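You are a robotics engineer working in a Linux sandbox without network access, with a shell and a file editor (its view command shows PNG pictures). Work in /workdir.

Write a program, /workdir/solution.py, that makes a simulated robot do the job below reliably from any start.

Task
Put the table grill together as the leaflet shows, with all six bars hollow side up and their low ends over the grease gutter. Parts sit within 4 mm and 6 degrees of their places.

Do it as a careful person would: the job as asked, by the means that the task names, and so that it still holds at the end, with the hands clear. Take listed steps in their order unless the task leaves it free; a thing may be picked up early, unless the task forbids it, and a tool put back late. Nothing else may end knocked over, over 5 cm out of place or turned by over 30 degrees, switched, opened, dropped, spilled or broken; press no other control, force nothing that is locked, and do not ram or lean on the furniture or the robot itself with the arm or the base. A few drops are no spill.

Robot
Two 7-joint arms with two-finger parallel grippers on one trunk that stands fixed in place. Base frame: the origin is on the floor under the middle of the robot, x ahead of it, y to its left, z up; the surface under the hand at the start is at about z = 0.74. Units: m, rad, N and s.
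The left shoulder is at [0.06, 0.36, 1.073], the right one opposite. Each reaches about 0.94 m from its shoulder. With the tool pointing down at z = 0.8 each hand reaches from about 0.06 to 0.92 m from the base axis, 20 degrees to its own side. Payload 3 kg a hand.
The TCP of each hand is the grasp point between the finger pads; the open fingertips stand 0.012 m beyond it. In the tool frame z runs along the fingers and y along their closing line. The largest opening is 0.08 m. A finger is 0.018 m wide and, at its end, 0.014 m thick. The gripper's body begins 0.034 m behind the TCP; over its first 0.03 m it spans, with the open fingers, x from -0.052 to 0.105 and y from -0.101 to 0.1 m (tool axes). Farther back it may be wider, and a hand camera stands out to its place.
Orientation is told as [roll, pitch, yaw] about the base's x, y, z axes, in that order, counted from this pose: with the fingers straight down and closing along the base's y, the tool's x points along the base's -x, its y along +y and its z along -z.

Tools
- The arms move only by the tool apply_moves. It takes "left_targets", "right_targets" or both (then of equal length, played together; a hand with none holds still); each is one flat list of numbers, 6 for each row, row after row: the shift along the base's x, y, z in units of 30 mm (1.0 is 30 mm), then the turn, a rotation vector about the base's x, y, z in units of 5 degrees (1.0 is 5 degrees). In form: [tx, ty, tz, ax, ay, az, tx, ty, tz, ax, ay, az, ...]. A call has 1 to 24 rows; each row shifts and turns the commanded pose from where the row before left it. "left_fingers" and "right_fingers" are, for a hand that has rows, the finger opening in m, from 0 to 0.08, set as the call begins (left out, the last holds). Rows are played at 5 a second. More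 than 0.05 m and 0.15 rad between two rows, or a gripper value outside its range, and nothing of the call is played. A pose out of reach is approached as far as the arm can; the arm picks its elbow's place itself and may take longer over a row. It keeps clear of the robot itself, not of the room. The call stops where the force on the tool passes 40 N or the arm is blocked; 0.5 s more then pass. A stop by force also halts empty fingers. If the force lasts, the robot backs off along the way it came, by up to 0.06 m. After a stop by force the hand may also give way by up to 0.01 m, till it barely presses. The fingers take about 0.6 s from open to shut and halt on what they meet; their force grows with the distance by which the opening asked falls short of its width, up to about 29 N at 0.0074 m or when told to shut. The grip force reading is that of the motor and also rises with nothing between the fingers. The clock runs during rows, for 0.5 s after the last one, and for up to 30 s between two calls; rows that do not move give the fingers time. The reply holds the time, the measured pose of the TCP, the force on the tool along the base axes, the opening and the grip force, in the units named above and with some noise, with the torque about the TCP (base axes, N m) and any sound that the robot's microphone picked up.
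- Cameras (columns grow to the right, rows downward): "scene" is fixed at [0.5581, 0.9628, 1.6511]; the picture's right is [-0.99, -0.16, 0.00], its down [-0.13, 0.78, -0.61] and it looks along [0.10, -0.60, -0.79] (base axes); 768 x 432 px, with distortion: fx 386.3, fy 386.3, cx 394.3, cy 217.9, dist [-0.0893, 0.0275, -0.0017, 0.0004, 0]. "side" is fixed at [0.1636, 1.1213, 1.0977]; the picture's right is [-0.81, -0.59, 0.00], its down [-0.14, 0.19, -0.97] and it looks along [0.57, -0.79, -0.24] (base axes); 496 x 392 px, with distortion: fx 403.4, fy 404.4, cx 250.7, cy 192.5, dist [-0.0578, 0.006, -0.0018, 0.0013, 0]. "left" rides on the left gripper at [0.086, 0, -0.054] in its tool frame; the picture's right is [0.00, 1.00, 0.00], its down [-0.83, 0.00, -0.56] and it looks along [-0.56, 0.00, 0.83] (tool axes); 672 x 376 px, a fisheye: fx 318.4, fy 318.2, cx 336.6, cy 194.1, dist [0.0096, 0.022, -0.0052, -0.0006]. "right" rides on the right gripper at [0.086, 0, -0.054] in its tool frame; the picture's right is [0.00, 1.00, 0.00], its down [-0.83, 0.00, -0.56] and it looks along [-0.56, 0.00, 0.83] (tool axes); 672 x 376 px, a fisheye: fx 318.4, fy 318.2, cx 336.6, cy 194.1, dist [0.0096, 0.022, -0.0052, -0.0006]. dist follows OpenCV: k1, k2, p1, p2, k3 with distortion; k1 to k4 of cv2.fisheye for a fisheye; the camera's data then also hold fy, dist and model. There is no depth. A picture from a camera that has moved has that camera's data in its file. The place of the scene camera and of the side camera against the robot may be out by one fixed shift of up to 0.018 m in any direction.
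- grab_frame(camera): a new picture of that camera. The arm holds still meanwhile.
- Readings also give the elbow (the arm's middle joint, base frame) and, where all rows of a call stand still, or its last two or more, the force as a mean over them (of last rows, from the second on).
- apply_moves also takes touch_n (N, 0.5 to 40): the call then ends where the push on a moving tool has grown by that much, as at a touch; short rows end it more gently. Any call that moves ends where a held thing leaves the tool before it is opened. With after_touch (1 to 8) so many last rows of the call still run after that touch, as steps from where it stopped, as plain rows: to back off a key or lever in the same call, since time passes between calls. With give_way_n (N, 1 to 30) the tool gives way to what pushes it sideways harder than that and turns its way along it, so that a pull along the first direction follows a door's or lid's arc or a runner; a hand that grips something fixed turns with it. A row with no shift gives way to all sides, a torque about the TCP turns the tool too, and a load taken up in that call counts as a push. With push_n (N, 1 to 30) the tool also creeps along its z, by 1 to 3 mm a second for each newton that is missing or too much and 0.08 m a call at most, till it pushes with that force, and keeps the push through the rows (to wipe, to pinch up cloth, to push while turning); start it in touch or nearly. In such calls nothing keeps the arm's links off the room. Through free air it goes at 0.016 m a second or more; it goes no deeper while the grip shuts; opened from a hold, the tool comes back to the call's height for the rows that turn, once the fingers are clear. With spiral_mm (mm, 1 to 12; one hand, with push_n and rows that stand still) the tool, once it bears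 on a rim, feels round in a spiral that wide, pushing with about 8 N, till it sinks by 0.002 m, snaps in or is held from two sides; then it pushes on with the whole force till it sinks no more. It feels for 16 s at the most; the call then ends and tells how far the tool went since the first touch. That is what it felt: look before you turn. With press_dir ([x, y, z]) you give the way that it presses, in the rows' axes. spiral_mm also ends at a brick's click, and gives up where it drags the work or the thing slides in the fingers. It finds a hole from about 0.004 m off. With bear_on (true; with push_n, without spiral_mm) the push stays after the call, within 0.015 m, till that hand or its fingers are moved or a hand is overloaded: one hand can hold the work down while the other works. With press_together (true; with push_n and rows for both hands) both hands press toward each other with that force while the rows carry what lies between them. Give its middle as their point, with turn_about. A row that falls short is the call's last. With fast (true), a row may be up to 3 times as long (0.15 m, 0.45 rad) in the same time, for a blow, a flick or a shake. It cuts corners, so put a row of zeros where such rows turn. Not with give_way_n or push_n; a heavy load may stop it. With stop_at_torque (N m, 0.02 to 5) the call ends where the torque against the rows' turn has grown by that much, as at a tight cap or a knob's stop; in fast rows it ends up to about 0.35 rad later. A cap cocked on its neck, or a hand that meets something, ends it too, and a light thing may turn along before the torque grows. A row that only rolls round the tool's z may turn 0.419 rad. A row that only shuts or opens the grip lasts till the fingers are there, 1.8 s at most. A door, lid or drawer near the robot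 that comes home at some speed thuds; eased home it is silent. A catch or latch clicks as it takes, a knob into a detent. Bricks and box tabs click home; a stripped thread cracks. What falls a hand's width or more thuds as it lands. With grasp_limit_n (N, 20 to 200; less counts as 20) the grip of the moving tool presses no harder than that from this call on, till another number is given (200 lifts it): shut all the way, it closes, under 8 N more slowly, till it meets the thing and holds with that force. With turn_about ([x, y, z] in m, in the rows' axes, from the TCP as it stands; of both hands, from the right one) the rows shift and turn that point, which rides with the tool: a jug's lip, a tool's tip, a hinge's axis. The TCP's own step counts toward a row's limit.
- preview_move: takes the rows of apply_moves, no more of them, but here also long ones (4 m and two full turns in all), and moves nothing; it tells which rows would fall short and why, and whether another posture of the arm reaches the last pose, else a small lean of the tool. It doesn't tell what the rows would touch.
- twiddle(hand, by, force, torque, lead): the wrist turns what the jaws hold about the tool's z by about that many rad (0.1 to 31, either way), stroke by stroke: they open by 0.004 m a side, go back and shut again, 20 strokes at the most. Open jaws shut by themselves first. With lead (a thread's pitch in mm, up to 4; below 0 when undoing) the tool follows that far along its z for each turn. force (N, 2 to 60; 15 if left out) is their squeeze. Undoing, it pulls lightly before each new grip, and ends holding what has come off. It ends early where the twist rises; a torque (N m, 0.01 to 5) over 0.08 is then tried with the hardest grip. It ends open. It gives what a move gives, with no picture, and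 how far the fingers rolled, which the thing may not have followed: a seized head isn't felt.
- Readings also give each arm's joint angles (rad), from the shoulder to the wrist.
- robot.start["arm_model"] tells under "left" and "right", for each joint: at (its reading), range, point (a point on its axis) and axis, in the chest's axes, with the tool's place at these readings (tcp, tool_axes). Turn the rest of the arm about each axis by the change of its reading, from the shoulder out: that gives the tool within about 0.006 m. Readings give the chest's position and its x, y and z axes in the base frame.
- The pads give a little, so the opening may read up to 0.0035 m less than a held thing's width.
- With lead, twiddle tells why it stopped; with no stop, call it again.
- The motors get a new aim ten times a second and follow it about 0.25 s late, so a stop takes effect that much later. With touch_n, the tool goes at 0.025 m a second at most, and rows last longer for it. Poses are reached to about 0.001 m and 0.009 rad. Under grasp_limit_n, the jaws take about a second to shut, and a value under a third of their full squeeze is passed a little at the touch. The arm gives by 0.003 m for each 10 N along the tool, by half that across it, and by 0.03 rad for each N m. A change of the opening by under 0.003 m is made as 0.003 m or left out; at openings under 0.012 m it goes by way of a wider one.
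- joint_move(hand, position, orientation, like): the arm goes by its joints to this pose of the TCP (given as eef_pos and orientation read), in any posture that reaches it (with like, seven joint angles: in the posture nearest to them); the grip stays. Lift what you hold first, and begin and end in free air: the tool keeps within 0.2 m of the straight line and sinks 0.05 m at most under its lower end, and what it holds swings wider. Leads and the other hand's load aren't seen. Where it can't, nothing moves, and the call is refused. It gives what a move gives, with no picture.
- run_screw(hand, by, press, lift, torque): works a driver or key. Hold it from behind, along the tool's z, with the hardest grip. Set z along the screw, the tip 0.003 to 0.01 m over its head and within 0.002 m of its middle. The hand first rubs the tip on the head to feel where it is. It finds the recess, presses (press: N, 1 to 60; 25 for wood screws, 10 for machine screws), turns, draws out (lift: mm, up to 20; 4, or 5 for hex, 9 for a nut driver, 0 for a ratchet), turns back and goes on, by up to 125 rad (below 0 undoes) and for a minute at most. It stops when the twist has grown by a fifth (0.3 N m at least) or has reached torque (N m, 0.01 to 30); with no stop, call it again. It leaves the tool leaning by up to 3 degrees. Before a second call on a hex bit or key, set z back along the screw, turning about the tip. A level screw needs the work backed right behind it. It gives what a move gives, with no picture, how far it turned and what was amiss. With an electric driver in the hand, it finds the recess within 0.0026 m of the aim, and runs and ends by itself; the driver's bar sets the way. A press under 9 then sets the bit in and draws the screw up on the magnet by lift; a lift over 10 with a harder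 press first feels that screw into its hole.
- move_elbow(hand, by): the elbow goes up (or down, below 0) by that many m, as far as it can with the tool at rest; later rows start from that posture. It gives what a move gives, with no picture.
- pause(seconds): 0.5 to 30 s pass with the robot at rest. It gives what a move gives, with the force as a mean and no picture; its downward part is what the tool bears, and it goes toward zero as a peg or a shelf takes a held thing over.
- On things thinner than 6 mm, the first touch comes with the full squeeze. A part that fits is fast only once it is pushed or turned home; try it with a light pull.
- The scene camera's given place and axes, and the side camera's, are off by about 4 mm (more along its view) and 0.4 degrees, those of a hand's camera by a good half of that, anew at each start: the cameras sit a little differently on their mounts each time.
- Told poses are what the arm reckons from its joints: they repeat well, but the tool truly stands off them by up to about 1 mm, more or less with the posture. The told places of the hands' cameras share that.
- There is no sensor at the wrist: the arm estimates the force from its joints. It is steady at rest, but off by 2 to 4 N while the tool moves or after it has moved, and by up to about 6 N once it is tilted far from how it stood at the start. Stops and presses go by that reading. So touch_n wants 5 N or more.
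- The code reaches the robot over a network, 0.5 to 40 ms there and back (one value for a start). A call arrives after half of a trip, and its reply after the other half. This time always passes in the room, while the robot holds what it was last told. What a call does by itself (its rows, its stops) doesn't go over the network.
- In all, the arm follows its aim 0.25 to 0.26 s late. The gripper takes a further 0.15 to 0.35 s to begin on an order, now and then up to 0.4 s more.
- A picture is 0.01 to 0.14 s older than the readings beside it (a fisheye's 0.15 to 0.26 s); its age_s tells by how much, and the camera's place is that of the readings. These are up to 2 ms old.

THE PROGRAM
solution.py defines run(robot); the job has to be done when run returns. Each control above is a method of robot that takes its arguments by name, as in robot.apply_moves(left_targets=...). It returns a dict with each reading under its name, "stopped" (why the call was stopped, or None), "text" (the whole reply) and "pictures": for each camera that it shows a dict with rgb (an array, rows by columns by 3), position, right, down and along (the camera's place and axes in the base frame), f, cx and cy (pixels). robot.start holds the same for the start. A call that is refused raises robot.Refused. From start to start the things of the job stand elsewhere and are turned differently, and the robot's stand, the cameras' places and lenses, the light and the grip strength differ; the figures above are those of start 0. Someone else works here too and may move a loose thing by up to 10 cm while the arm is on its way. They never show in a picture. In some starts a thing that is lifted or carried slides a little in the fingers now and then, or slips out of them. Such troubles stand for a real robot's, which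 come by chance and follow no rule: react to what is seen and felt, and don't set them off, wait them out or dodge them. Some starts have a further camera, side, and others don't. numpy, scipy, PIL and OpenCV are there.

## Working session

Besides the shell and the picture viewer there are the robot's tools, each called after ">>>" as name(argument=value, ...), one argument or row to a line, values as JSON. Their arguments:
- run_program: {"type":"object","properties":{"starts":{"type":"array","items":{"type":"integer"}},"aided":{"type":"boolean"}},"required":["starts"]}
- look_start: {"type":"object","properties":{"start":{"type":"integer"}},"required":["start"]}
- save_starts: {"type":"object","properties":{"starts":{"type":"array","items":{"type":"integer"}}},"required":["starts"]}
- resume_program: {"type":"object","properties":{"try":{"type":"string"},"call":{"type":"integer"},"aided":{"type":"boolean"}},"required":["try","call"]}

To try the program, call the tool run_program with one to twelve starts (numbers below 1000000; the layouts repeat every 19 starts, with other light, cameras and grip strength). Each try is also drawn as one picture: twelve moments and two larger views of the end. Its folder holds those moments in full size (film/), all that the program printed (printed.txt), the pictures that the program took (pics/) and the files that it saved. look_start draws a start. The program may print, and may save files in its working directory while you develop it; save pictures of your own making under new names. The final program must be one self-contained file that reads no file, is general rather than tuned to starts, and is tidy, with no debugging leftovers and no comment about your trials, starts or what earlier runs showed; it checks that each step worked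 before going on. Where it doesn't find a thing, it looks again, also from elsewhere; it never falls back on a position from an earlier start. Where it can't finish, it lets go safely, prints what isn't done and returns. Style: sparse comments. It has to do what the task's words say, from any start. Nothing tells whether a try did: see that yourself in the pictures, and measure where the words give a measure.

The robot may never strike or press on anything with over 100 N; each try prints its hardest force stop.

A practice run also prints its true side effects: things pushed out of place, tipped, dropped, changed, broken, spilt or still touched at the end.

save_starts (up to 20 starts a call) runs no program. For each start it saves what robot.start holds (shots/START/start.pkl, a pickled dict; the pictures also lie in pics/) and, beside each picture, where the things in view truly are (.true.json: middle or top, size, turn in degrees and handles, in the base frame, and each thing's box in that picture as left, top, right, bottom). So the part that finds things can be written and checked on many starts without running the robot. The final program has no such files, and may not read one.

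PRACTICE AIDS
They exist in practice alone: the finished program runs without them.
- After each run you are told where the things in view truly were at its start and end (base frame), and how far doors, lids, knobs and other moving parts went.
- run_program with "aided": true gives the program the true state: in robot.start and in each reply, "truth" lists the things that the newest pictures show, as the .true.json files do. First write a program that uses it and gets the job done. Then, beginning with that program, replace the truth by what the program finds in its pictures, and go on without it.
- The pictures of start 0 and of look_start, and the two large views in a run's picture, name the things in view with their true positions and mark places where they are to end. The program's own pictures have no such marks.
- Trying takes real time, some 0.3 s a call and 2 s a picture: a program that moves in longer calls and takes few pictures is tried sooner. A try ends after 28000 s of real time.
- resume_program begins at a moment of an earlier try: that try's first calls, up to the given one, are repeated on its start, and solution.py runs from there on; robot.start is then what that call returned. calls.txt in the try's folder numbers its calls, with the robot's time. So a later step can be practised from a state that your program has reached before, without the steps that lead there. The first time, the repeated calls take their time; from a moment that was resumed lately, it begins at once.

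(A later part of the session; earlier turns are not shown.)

View /workdir/dev/m1.png

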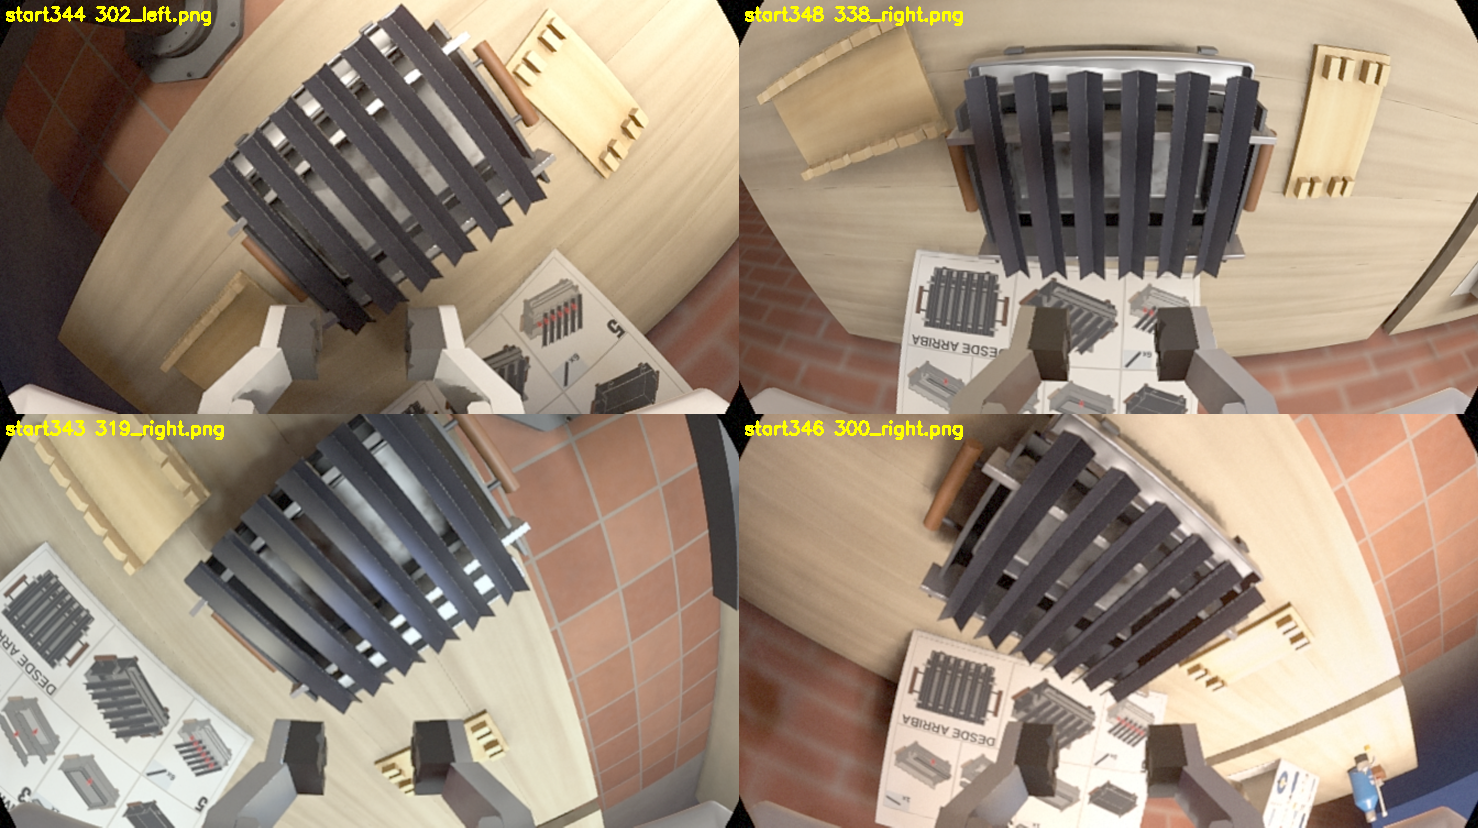

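>>> run_program(
  starts=[352,353,354,355,356,357,358,359,360,361,362,363],
)

```text
start 352: the program ran to its end; ended at 627 s after 321 calls; force stops 0; side effects: none; picture: runs/063_start352/film.png
truly, at the start (base frame, m): table brazier middle [0.823, 0.221, 0.789], turned 80.0 degrees; coal pan middle [0.765, 0.692, 0.754], turned 153.0 degrees; grease gutter middle [0.646, 0.213, 0.75], turned -92.0 degrees; notched rail middle [0.751, 0.51, 0.771], turned 3.0 degrees; notched rail middle [0.753, 0.46, 0.771], turned 3.0 degrees; grill bar middle [0.791, -0.05, 0.769], turned -120.0 degrees; grill bar middle [0.771, -0.084, 0.769], turned -120.0 degrees; grill bar middle [0.751, -0.119, 0.769], turned -120.0 degrees; grill bar middle [0.731, -0.154, 0.769], turned -120.0 degrees; grill bar middle [0.711, -0.188, 0.769], turned -120.0 degrees; grill bar middle [0.691, -0.223, 0.769], turned -120.0 degrees; notched block middle [0.741, -0.136, 0.754], turned -120.0 degrees; slotted block middle [0.752, 0.485, 0.752], turned -87.0 degrees
truly, at the end (base frame, m): table brazier middle [0.707, 0.207, 0.789], turned 81.0 degrees; coal pan middle [0.69, 0.209, 0.778], turned -100.0 degrees; grease gutter middle [0.786, 0.194, 0.808], turned -99.0 degrees; notched rail middle [0.748, 0.201, 0.823], turned -99.0 degrees; notched rail middle [0.63, 0.219, 0.831], turned -99.0 degrees; grill bar middle [0.704, 0.226, 0.846], turned -99.0 degrees; grill bar middle [0.715, 0.297, 0.846], turned -99.0 degrees; grill bar middle [0.709, 0.261, 0.846], turned -99.0 degrees; grill bar middle [0.698, 0.19, 0.846], turned -99.0 degrees; grill bar middle [0.687, 0.119, 0.846], turned -99.0 degrees; grill bar middle [0.692, 0.155, 0.846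], turned -99.0 degrees
Trying again: the gutter has left the fingers.
Trying again: the gutter has left the fingers.
Trying again: the left arm was stopped on its way.
Trying again: the gutter has left the fingers.
The grill is put together.

start 353: the program ran to its end; ended at 477 s after 258 calls; force stops 0; side effects: none; picture: runs/063_start353/film.png
truly, at the start (base frame, m): table brazier middle [0.737, 0.09, 0.789], turned -90.0 degrees; coal pan middle [0.755, 0.532, 0.754], turned 10.0 degrees; grease gutter middle [0.578, 0.156, 0.75], turned -101.0 degrees; notched rail middle [0.723, 0.372, 0.771], turned -5.0 degrees; notched rail middle [0.719, 0.322, 0.771], turned -5.0 degrees; grill bar middle [0.826, -0.196, 0.769], turned -123.0 degrees; grill bar middle [0.804, -0.229, 0.769], turned -123.0 degrees; grill bar middle [0.782, -0.263, 0.769], turned -123.0 degrees; grill bar middle [0.76, -0.296, 0.769], turned -123.0 degrees; grill bar middle [0.738, -0.33, 0.769], turned -123.0 degrees; grill bar middle [0.716, -0.363, 0.769], turned -123.0 degrees; slotted block middle [0.721, 0.347, 0.752], turned -95.0 degrees; notched block middle [0.771, -0.28, 0.754], turned -123.0 degrees
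truly, at the end (base frame, m): table brazier middle [0.737, 0.09, 0.789], turned -90.0 degrees; coal pan middle [0.754, 0.09, 0.778], turned -90.0 degrees; grease gutter middle [0.655, 0.09, 0.808], turned -90.0 degrees; notched rail middle [0.814, 0.09, 0.831], turned -90.0 degrees; notched rail middle [0.694, 0.09, 0.823], turned -90.0 degrees; grill bar middle [0.742, 0.036, 0.846], turned -90.0 degrees; grill bar middle [0.741, 0.0, 0.846], turned -90.0 degrees; grill bar middle [0.742, 0.072, 0.846], turned -90.0 degrees; grill bar middle [0.742, 0.108, 0.846], turned -90.0 degrees; grill bar middle [0.742, 0.144, 0.846], turned -90.0 degrees; grill bar middle [0.741, 0.18, 0.846], turned -90.0 degrees
The grill is put together.

start 354: the program ran to its end; ended at 498 s after 259 calls; force stops 0; side effects: none; picture: runs/063_start354/film.png
truly, at the start (base frame, m): table brazier middle [0.803, 0.229, 0.789], turned -93.0 degrees; coal pan middle [0.846, 0.674, 0.754], turned 50.0 degrees; grease gutter middle [0.574, -0.094, 0.75], turned -85.0 degrees; notched rail middle [0.674, 0.48, 0.771], turned 2.0 degrees; notched rail middle [0.675, 0.43, 0.771], turned 2.0 degrees; grill bar middle [0.721, 0.017, 0.769], turned -86.0 degrees; grill bar middle [0.723, -0.023, 0.769], turned -86.0 degrees; grill bar middle [0.726, -0.062, 0.769], turned -86.0 degrees; grill bar middle [0.729, -0.102, 0.769], turned -86.0 degrees; grill bar middle [0.731, -0.142, 0.769], turned -86.0 degrees; grill bar middle [0.734, -0.182, 0.769], turned -86.0 degrees; notched block middle [0.727, -0.082, 0.754], turned -86.0 degrees; slotted block middle [0.674, 0.455, 0.752], turned -88.0 degrees
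truly, at the end (base frame, m): table brazier middle [0.744, 0.245, 0.789], turned -93.0 degrees; coal pan middle [0.762, 0.245, 0.778], turned 87.0 degrees; grease gutter middle [0.663, 0.249, 0.808], turned -93.0 degrees; notched rail middle [0.702, 0.247, 0.823], turned -93.0 degrees; notched rail middle [0.822, 0.242, 0.831], turned -93.0 degrees; grill bar middle [0.749, 0.263, 0.846], turned -93.0 degrees; grill bar middle [0.747, 0.191, 0.846], turned -93.0 degrees; grill bar middle [0.748, 0.227, 0.846], turned -93.0 degrees; grill bar middle [0.752, 0.299, 0.846], turned -93.0 degrees; grill bar middle [0.753, 0.335, 0.846], turned -93.0 degrees; grill bar middle [0.746, 0.155, 0.846], turned -93.0 degrees; slotted block middle [0.674, 0.455, 0.752], turned -88.0 degrees
The grill is put together.

start 355: the program ran to its end; ended at 521 s after 275 calls; force stops 0; side effects: none; picture: runs/063_start355/film.png
truly, at the start (base frame, m): table brazier middle [0.818, 0.103, 0.789], turned -87.0 degrees; coal pan middle [0.717, 0.582, 0.754], turned 70.0 degrees; grease gutter middle [0.569, 0.17, 0.75], turned -92.0 degrees; notched rail middle [0.781, 0.374, 0.771], turned 9.0 degrees; notched rail middle [0.789, 0.325, 0.771], turned 9.0 degrees; grill bar middle [0.62, -0.106, 0.769], turned -78.0 degrees; grill bar middle [0.628, -0.145, 0.769], turned -78.0 degrees; grill bar middle [0.636, -0.185, 0.769], turned -78.0 degrees; grill bar middle [0.644, -0.224, 0.769], turned -78.0 degrees; grill bar middle [0.652, -0.263, 0.769], turned -78.0 degrees; grill bar middle [0.66, -0.302, 0.769], turned -78.0 degrees; notched block middle [0.64, -0.204, 0.754], turned -78.0 degrees; slotted block middle [0.785, 0.349, 0.752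], turned -81.0 degrees
truly, at the end (base frame, m): table brazier middle [0.738, 0.086, 0.789], turned -87.0 degrees; coal pan middle [0.756, 0.086, 0.778], turned 93.0 degrees; grease gutter middle [0.657, 0.082, 0.808], turned -87.0 degrees; notched rail middle [0.815, 0.09, 0.831], turned -87.0 degrees; notched rail middle [0.696, 0.083, 0.823], turned -87.0 degrees; grill bar middle [0.741, 0.14, 0.846], turned -87.0 degrees; grill bar middle [0.738, 0.176, 0.846], turned -87.0 degrees; grill bar middle [0.744, 0.068, 0.846], turned -87.0 degrees; grill bar middle [0.747, -0.004, 0.846], turned -87.0 degrees; grill bar middle [0.745, 0.032, 0.846], turned -87.0 degrees; grill bar middle [0.741, 0.104, 0.846], turned -87.0 degrees
The grill is put together.

start 356: the program ran to its end; ended at 356 s after 170 calls; force stops 0; side effects: none; picture: runs/063_start356/film.png
truly, at the start (base frame, m): table brazier middle [0.743, 0.167, 0.789], turned -95.0 degrees; coal pan middle [0.788, 0.637, 0.754], turned 116.0 degrees; grease gutter middle [0.569, 0.191, 0.75], turned -93.0 degrees; notched rail middle [0.69, 0.423, 0.771], turned 2.0 degrees; notched rail middle [0.691, 0.373, 0.771], turned 2.0 degrees; grill bar middle [0.701, -0.059, 0.769], turned -112.0 degrees; grill bar middle [0.687, -0.096, 0.769], turned -112.0 degrees; grill bar middle [0.672, -0.133, 0.769], turned -112.0 degrees; grill bar middle [0.657, -0.171, 0.769], turned -112.0 degrees; grill bar middle [0.642, -0.208, 0.769], turned -112.0 degrees; grill bar middle [0.628, -0.245, 0.769], turned -112.0 degrees; notched block middle [0.664, -0.152, 0.754], turned -112.0 degrees; slotted block middle [0.691, 0.398, 0.752], turned -88.0 degrees
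truly, at the end (base frame, m): table brazier middle [0.743, 0.167, 0.789], turned -95.0 degrees; coal pan middle [0.76, 0.165, 0.778], turned 85.0 degrees; grease gutter middle [0.659, 0.149, 0.791], turned -93.0 degrees; notched rail middle [0.702, 0.171, 0.823], turned -95.0 degrees; notched rail middle [0.821, 0.16, 0.831], turned -95.0 degrees; grill bar middle [0.701, -0.059, 0.769], turned -112.0 degrees; grill bar middle [0.687, -0.096, 0.769], turned -112.0 degrees; grill bar middle [0.672, -0.133, 0.769], turned -112.0 degrees; grill bar middle [0.657, -0.171, 0.769], turned -112.0 degrees; grill bar middle [0.642, -0.208, 0.769], turned -112.0 degrees; grill bar middle [0.628, -0.245, 0.769], turned -112.0 degrees; slotted block middle [0.691, 0.398, 0.752], turned -88.0 degrees
Stopping: the gutter could not be found.
Not in place: 1 x gutter, 6 x bar

start 357: the program ran to its end; ended at 540 s after 283 calls; force stops 0; side effects: none; picture: runs/063_start357/film.png
truly, at the start (base frame, m): table brazier middle [0.768, 0.149, 0.789], turned -179.0 degrees; coal pan middle [0.715, 0.683, 0.754], turned -110.0 degrees; grease gutter middle [0.665, 0.321, 0.75], turned -168.0 degrees; notched rail middle [0.666, 0.49, 0.771], turned 1.0 degrees; notched rail middle [0.667, 0.44, 0.771], turned 1.0 degrees; grill bar middle [0.731, -0.021, 0.769], turned -71.0 degrees; grill bar middle [0.744, -0.059, 0.769], turned -71.0 degrees; grill bar middle [0.757, -0.096, 0.769], turned -71.0 degrees; grill bar middle [0.77, -0.134, 0.769], turned -71.0 degrees; grill bar middle [0.783, -0.172, 0.769], turned -71.0 degrees; grill bar middle [0.796, -0.21, 0.769], turned -71.0 degrees; slotted block middle [0.667, 0.465, 0.752], turned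 -89.0 degrees; notched block middle [0.763, -0.115, 0.754], turned -71.0 degrees
truly, at the end (base frame, m): table brazier middle [0.768, 0.149, 0.789], turned -179.0 degrees; coal pan middle [0.769, 0.131, 0.778], turned -179.0 degrees; grease gutter middle [0.767, 0.231, 0.808], turned -178.0 degrees; notched rail middle [0.768, 0.192, 0.823], turned 1.0 degrees; notched rail middle [0.77, 0.071, 0.831], turned 1.0 degrees; grill bar middle [0.859, 0.145, 0.846], turned -179.0 degrees; grill bar middle [0.787, 0.144, 0.846], turned -179.0 degrees; grill bar middle [0.823, 0.145, 0.846], turned -179.0 degrees; grill bar middle [0.679, 0.14, 0.846], turned 1.0 degrees; grill bar middle [0.715, 0.142, 0.846], turned 1.0 degrees; grill bar middle [0.751, 0.143, 0.846], turned 1.0 degrees; slotted block middle [0.667, 0.465, 0.752], turned -89.0 degrees
Trying again: the left arm was stopped on its way.
Trying again: the coal pan has left the fingers.
The grill is put together.

start 358: the program ran to its end; ended at 545 s after 279 calls; force stops 0; side effects: none; picture: runs/063_start358/film.png
truly, at the start (base frame, m): table brazier middle [0.809, 0.235, 0.789], turned -87.0 degrees; coal pan middle [0.776, 0.673, 0.754], turned -128.0 degrees; grease gutter middle [0.628, 0.2, 0.75], turned 113.0 degrees; notched rail middle [0.756, 0.506, 0.771], turned -6.0 degrees; notched rail middle [0.751, 0.456, 0.771], turned -6.0 degrees; grill bar middle [0.694, 0.019, 0.769], turned -90.0 degrees; grill bar middle [0.694, -0.021, 0.769], turned -90.0 degrees; grill bar middle [0.694, -0.061, 0.769], turned -90.0 degrees; grill bar middle [0.694, -0.101, 0.769], turned -90.0 degrees; grill bar middle [0.694, -0.141, 0.769], turned -90.0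 degrees; grill bar middle [0.694, -0.181, 0.769], turned -90.0 degrees; notched block middle [0.694, -0.081, 0.754], turned -90.0 degrees; slotted block middle [0.754, 0.481, 0.752], turned -96.0 degrees
truly, at the end (base frame, m): table brazier middle [0.61, 0.255, 0.789], turned -87.0 degrees; coal pan middle [0.628, 0.257, 0.778], turned -87.0 degrees; grease gutter middle [0.53, 0.251, 0.808], turned 93.0 degrees; notched rail middle [0.688, 0.259, 0.831], turned -87.0 degrees; notched rail middle [0.569, 0.254, 0.823], turned -87.0 degrees; grill bar middle [0.617, 0.238, 0.846], turned -87.0 degrees; grill bar middle [0.615, 0.274, 0.846], turned -87.0 degrees; grill bar middle [0.611, 0.346, 0.846], turned -87.0 degrees; grill bar middle [0.612, 0.31, 0.846], turned -87.0 degrees; grill bar middle [0.62, 0.166, 0.846], turned -87.0 degrees; grill bar middle [0.618, 0.202, 0.846], turned -87.0 degrees
The grill is put together.

start 359: the program ran to its end; ended at 547 s after 280 calls; force stops 0; side effects: none; picture: runs/063_start359/film.png
truly, at the start (base frame, m): table brazier middle [0.769, 0.052, 0.789], turned -92.0 degrees; coal pan middle [0.765, 0.523, 0.754], turned 100.0 degrees; grease gutter middle [0.581, 0.12, 0.75], turned 95.0 degrees; notched rail middle [0.803, 0.313, 0.771], turned 3.0 degrees; notched rail middle [0.805, 0.263, 0.771], turned 3.0 degrees; grill bar middle [0.758, -0.184, 0.769], turned -98.0 degrees; grill bar middle [0.753, -0.224, 0.769], turned -98.0 degrees; grill bar middle [0.747, -0.263, 0.769], turned -98.0 degrees; grill bar middle [0.742, -0.303, 0.769], turned -98.0 degrees; grill bar middle [0.737, -0.343, 0.769], turned -98.0 degrees; grill bar middle [0.731, -0.382, 0.769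], turned -98.0 degrees; notched block middle [0.745, -0.283, 0.754], turned -98.0 degrees
truly, at the end (base frame, m): table brazier middle [0.67, 0.05, 0.789], turned -93.0 degrees; coal pan middle [0.687, 0.05, 0.778], turned 88.0 degrees; grease gutter middle [0.589, 0.054, 0.808], turned 87.0 degrees; notched rail middle [0.628, 0.053, 0.823], turned -93.0 degrees; notched rail middle [0.747, 0.048, 0.831], turned -93.0 degrees; grill bar middle [0.678, 0.141, 0.846], turned 88.0 degrees; grill bar middle [0.676, 0.069, 0.846], turned -92.0 degrees; grill bar middle [0.671, -0.039, 0.846], turned -92.0 degrees; grill bar middle [0.672, -0.003, 0.846], turned -92.0 degrees; grill bar middle [0.678, 0.105, 0.846], turned -92.0 degrees; grill bar middle [0.674, 0.033, 0.846], turned -92.0 degrees
The grill is put together.

start 360: the program ran to its end; ended at 594 s after 308 calls; force stops 0; side effects: none; picture: runs/063_start360/film.png
truly, at the start (base frame, m): table brazier middle [0.813, 0.073, 0.789], turned -102.0 degrees; coal pan middle [0.852, 0.469, 0.754], turned 21.0 degrees; grease gutter middle [0.639, 0.054, 0.75], turned 83.0 degrees; notched rail middle [0.74, 0.34, 0.771], turned 0.0 degrees; notched rail middle [0.74, 0.29, 0.771], turned 0.0 degrees; grill bar middle [0.806, -0.187, 0.769], turned -116.0 degrees; grill bar middle [0.789, -0.223, 0.769], turned -116.0 degrees; grill bar middle [0.771, -0.259, 0.769], turned -116.0 degrees; grill bar middle [0.753, -0.295, 0.769], turned -116.0 degrees; grill bar middle [0.736, -0.331, 0.769], turned -116.0 degrees; grill bar middle [0.718, -0.366, 0.769], turned -116.0 degrees; notched block middle [0.762, -0.277, 0.754], turned -116.0 degrees
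truly, at the end (base frame, m): table brazier middle [0.676, 0.042, 0.789], turned -101.0 degrees; coal pan middle [0.693, 0.039, 0.778], turned 79.0 degrees; grease gutter middle [0.596, 0.058, 0.808], turned 79.0 degrees; notched rail middle [0.752, 0.028, 0.831], turned -101.0 degrees; notched rail middle [0.635, 0.051, 0.823], turned -101.0 degrees; grill bar middle [0.697, 0.131, 0.846], turned -101.0 degrees; grill bar middle [0.684, 0.06, 0.846], turned -101.0 degrees; grill bar middle [0.691, 0.095, 0.846], turned -101.0 degrees; grill bar middle [0.678, 0.024, 0.846], turned -101.0 degrees; grill bar middle [0.67, -0.011, 0.846], turned -101.0 degrees; grill bar middle [0.663, -0.046, 0.846], turned -101.0 degrees
Trying again: the left arm was stopped on its way.
Trying again: the coal pan has left the fingers.
Trying again: the rail has left the fingers.
The grill is put together.

start 361: the program ran to its end; ended at 521 s after 276 calls; force stops 0; side effects: none; picture: runs/063_start361/film.png
truly, at the start (base frame, m): table brazier middle [0.767, 0.216, 0.789], turned -84.0 degrees; coal pan middle [0.732, 0.678, 0.754], turned 143.0 degrees; grease gutter middle [0.57, 0.243, 0.75], turned -99.0 degrees; notched rail middle [0.802, 0.503, 0.771], turned 9.0 degrees; notched rail middle [0.81, 0.454, 0.771], turned 9.0 degrees; grill bar middle [0.696, -0.001, 0.769], turned -88.0 degrees; grill bar middle [0.697, -0.041, 0.769], turned -88.0 degrees; grill bar middle [0.698, -0.081, 0.769], turned -88.0 degrees; grill bar middle [0.699, -0.121, 0.769], turned -88.0 degrees; grill bar middle [0.701, -0.161, 0.769], turned -88.0 degrees; grill bar middle [0.702, -0.201, 0.769], turned -88.0 degrees; notched block middle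 [0.699, -0.101, 0.754], turned -88.0 degrees; slotted block middle [0.806, 0.478, 0.752], turned -81.0 degrees
truly, at the end (base frame, m): table brazier middle [0.767, 0.216, 0.789], turned -84.0 degrees; coal pan middle [0.784, 0.218, 0.778], turned 96.0 degrees; grease gutter middle [0.686, 0.207, 0.808], turned 96.0 degrees; notched rail middle [0.845, 0.225, 0.831], turned -84.0 degrees; notched rail middle [0.725, 0.212, 0.823], turned -84.0 degrees; grill bar middle [0.77, 0.235, 0.846], turned -84.0 degrees; grill bar middle [0.774, 0.199, 0.846], turned -84.0 degrees; grill bar middle [0.777, 0.163, 0.846], turned -84.0 degrees; grill bar middle [0.767, 0.271, 0.846], turned -84.0 degrees; grill bar middle [0.763, 0.307, 0.846], turned -84.0 degrees; grill bar middle [0.782, 0.128, 0.846], turned -84.0 degrees
Trying again: the left arm was stopped on its way.
Trying again: the rail has left the fingers.
Trying again: the rail is no longer where it was.
The grill is put together.

start 362: the program ran to its end; ended at 568 s after 287 calls; force stops 0; side effects: none; picture: runs/063_start362/film.png
truly, at the start (base frame, m): table brazier middle [0.752, 0.23, 0.789], turned -174.0 degrees; coal pan middle [0.796, 0.633, 0.754], turned -105.0 degrees; grease gutter middle [0.732, 0.046, 0.75], turned -179.0 degrees; notched rail middle [0.737, 0.452, 0.771], turned 1.0 degrees; notched rail middle [0.738, 0.402, 0.771], turned 1.0 degrees; grill bar middle [0.83, -0.066, 0.769], turned -88.0 degrees; grill bar middle [0.831, -0.106, 0.769], turned -88.0 degrees; grill bar middle [0.832, -0.146, 0.769], turned -88.0 degrees; grill bar middle [0.833, -0.186, 0.769], turned -88.0 degrees; grill bar middle [0.834, -0.226, 0.769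], turned -88.0 degrees; grill bar middle [0.836, -0.266, 0.769], turned -88.0 degrees; slotted block middle [0.737, 0.427, 0.752], turned -89.0 degrees
truly, at the end (base frame, m): table brazier middle [0.686, 0.152, 0.789], turned -168.0 degrees; coal pan middle [0.689, 0.135, 0.778], turned -168.0 degrees; grease gutter middle [0.67, 0.232, 0.808], turned -168.0 degrees; notched rail middle [0.677, 0.193, 0.823], turned 12.0 degrees; notched rail middle [0.703, 0.075, 0.831], turned 12.0 degrees; grill bar middle [0.775, 0.166, 0.846], turned -168.0 degrees; grill bar middle [0.74, 0.159, 0.846], turned -168.0 degrees; grill bar middle [0.67, 0.142, 0.846], turned 12.0 degrees; grill bar middle [0.634, 0.135, 0.846], turned 12.0 degrees; grill bar middle [0.599, 0.127, 0.846], turned 12.0 degrees; grill bar middle [0.705, 0.15, 0.846], turned 12.0 degrees
Trying again: the brazier is no longer where it was.
The grill is put together.

start 363: the program ran to its end; ended at 515 s after 262 calls; force stops 0; side effects: none; picture: runs/063_start363/film.png
truly, at the start (base frame, m): table brazier middle [0.748, 0.165, 0.789], turned -93.0 degrees; coal pan middle [0.729, 0.659, 0.754], turned 50.0 degrees; grease gutter middle [0.603, -0.017, 0.75], turned 88.0 degrees; notched rail middle [0.811, 0.451, 0.771], turned 11.0 degrees; notched rail middle [0.82, 0.402, 0.771], turned 11.0 degrees; grill bar middle [0.765, -0.034, 0.769], turned -88.0 degrees; grill bar middle [0.766, -0.074, 0.769], turned -88.0 degrees; grill bar middle [0.768, -0.114, 0.769], turned -88.0 degrees; grill bar middle [0.769, -0.154, 0.769], turned -88.0 degrees; grill bar middle [0.77, -0.194, 0.769], turned -88.0 degrees; grill bar middle [0.771, -0.234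, 0.769], turned -88.0 degrees; notched block middle [0.768, -0.134, 0.754], turned -88.0 degrees
truly, at the end (base frame, m): table brazier middle [0.707, 0.201, 0.789], turned -93.0 degrees; coal pan middle [0.725, 0.201, 0.778], turned -93.0 degrees; grease gutter middle [0.627, 0.206, 0.808], turned 86.0 degrees; notched rail middle [0.785, 0.197, 0.831], turned -93.0 degrees; notched rail middle [0.665, 0.204, 0.823], turned -93.0 degrees; grill bar middle [0.714, 0.219, 0.846], turned -93.0 degrees; grill bar middle [0.715, 0.255, 0.846], turned -93.0 degrees; grill bar middle [0.717, 0.291, 0.846], turned -93.0 degrees; grill bar middle [0.706, 0.111, 0.846], turned -93.0 degrees; grill bar middle [0.708, 0.147, 0.846], turned -93.0 degrees; grill bar middle [0.711, 0.183, 0.846], turned -93.0 degrees
The grill is put together.
```

```bash
cd /workdir && cat > dev/end063.txt <<'E'
352: 707 207 81 | 690 209 778 -100 | 786 194 808 -99 | 748 201 823 -99 630 219 831 -99 | 704 226 846 -99 715 297 846 -99 709 261 846 -99 698 190 846 -99 687 119 846 -99 692 155 846 -99
353: 737 90 -90 | 754 90 778 -90 | 655 90 808 -90 | 814 90 831 -90 694 90 823 -90 | 742 36 846 -90 741 0 846 -90 742 72 846 -90 742 108 846 -90 742 144 846 -90 741 180 846 -90
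354: 744 245 -93 | 762 245 778 87 | 663 249 808 -93 | 702 247 823 -93 822 242 831 -93 | 749 263 846 -93 747 191 846 -93 748 227 846 -93 752 299 846 -93 753 335 846 -93 746 155 846 -93
355: 738 86 -87 | 756 86 778 93 | 657 82 808 -87 | 815 90 831 -87 696 83 823 -87 | 741 140 846 -87 738 176 846 -87 744 68 846 -87 747 -4 846 -87 745 32 846 -87 741 104 846 -87
357: 768 149 -179 | 769 131 778 -179 | 767 231 808 -178 | 768 192 823 1 770 71 831 1 | 859 145 846 -179 787 144 846 -179 823 145 846 -179 679 140 846 1 715 142 846 1 751 143 846 1
358: 610 255 -87 | 628 257 778 -87 | 530 251 808 93 | 688 259 831 -87 569 254 823 -87 | 617 238 846 -87 615 274 846 -87 611 346 846 -87 612 310 846 -87 620 166 846 -87 618 202 846 -87
359: 670 50 -93 | 687 50 778 88 | 589 54 808 87 | 628 53 823 -93 747 48 831 -93 | 678 141 846 88 676 69 846 -92 671 -39 846 -92 672 -3 846 -92 678 105 846 -92 674 33 846 -92
360: 676 42 -101 | 693 39 778 79 | 596 58 808 79 | 752 28 831 -101 635 51 823 -101 | 697 131 846 -101 684 60 846 -101 691 95 846 -101 678 24 846 -101 670 -11 846 -101 663 -46 846 -101
361: 767 216 -84 | 784 218 778 96 | 686 207 808 96 | 845 225 831 -84 725 212 823 -84 | 770 235 846 -84 774 199 846 -84 777 163 846 -84 767 271 846 -84 763 307 846 -84 782 128 846 -84
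362: 686 152 -168 | 689 135 778 -168 | 670 232 808 -168 | 677 193 823 12 703 75 831 12 | 775 166 846 -168 740 159 846 -168 670 142 846 12 634 135 846 12 599 127 846 12 705 150 846 12
363: 707 201 -93 | 725 201 778 -93 | 627 206 808 86 | 785 197 831 -93 665 204 823 -93 | 714 219 846 -93 715 255 846 -93 717 291 846 -93 706 111 846 -93 708 147 846 -93 711 183 846 -93
E
python3 dev/grade2.py dev/end063.txt; sed -n 88,125p runs/063_start356/calls.txt | tr '\n' ';'; ls runs/063_start356/pics | grep png | tr '\n' ' '
```

```text
352 n 2 6 worst 1.5 mm (1.4-1.9) yaw 1 {'pan': 1.1, 'gut': 1.5, 'rail': 0.7, 'bar': 0.7}
353 n 2 6 worst 2.0 mm (2.0-2.8) yaw 0 {'pan': 1.0, 'gut': 0.5, 'rail': 1.0, 'bar': 2.0}
354 n 2 6 worst 2.0 mm (1.8-2.5) yaw 0 {'pan': 0.9, 'gut': 0.5, 'rail': 1.1, 'bar': 2.0}
355 n 2 6 worst 2.1 mm (2.0-2.5) yaw 0 {'pan': 0.9, 'gut': 0.5, 'rail': 0.9, 'bar': 2.1}
357 n 2 6 worst 1.7 mm (1.4-2.4) yaw 1 {'pan': 0.7, 'gut': 0.7, 'rail': 1.2, 'bar': 1.7}
358 n 2 6 worst 1.5 mm (1.5-1.8) yaw 0 {'pan': 1.1, 'gut': 1.4, 'rail': 1.5, 'bar': 1.4}
359 n 2 6 worst 3.1 mm (2.3-3.8) yaw 1 {'pan': 1.4, 'gut': 0.5, 'rail': 2.3, 'bar': 3.1}
360 n 2 6 worst 2.7 mm (2.5-3.5) yaw 0 {'pan': 0.8, 'gut': 0.4, 'rail': 1.0, 'bar': 2.7}
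361 n 2 6 worst 1.6 mm (1.3-2.1) yaw 0 {'pan': 0.9, 'gut': 0.5, 'rail': 0.9, 'bar': 1.6}
362 n 2 6 worst 1.6 mm (1.4-2.1) yaw 0 {'pan': 1.0, 'gut': 1.0, 'rail': 1.1, 'bar': 1.6}
363 n 2 6 worst 2.3 mm (1.7-3.1) yaw 1 {'pan': 0.9, 'gut': 1.6, 'rail': 0.8, 'bar': 2.3}
88 190.9 s grab_frame;89 192.6 s apply_moves;90 195.0 s apply_moves;91 197.3 s apply_moves;92 197.3 s grab_frame;93 201.8 s apply_moves;94 207.7 s apply_moves;95 207.8 s grab_frame;96 209.6 s apply_moves;97 216.0 s apply_moves;98 216.0 s grab_frame;99 217.2 s apply_moves;100 219.0 s apply_moves;101 220.7 s apply_moves;102 223.7 s apply_moves;103 226.6 s apply_moves;104 226.7 s grab_frame;105 228.2 s apply_moves;106 232.7 s apply_moves;107 232.7 s grab_frame;108 234.1 s apply_moves;109 235.8 s apply_moves;110 235.8 s grab_frame;111 237.7 s apply_moves;112 240.1 s apply_moves;113 242.2 s apply_moves;114 242.2 s grab_frame;115 244.9 s apply_moves;116 244.9 s grab_frame;117 250.2 s apply_moves;118 254.8 s apply_moves;119 254.8 s grab_frame;120 256.8 s apply_moves;121 256.8 s grab_frame;122 261.0 s apply_moves;123 261.0 s grab_frame;124 263.8 s apply_moves;125 263.8 s grab_frame;000_left.png 000_right.png 000_scene.png 000_side.png 001_left.png 002_right.png 006_left.png 008_left.png 010_left.png 015_right.png 017_right.png 019_right.png 024_left.png 028_right.png 032_left.png 035_left.png 038_left.png 041_left.png 045_left.png 052_left.png 056_left.png 060_left.png 065_left.png 068_left.png 072_left.png 079_left.png 083_left.png 086_left.png 091_left.png 093_left.png 097_left.png 104_left.png 108_left.png 111_left.png 116_left.png 120_right.png 123_right.png 130_right.png 134_right.png 137_right.png 141_right.png 143_right.png 147_left.png 149_left.png 151_left.png 154_left.png 157_right.png 159_right.png 163_left.png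 165_left.png 167_left.png 169_left.png 172_left.png 175_right.png 177_right.png 179_right.png 183_left.png 185_left.png 187_left.png 189_left.png 193_right.png 195_right.png 198_left.png 200_left.png 203_left.png 
```

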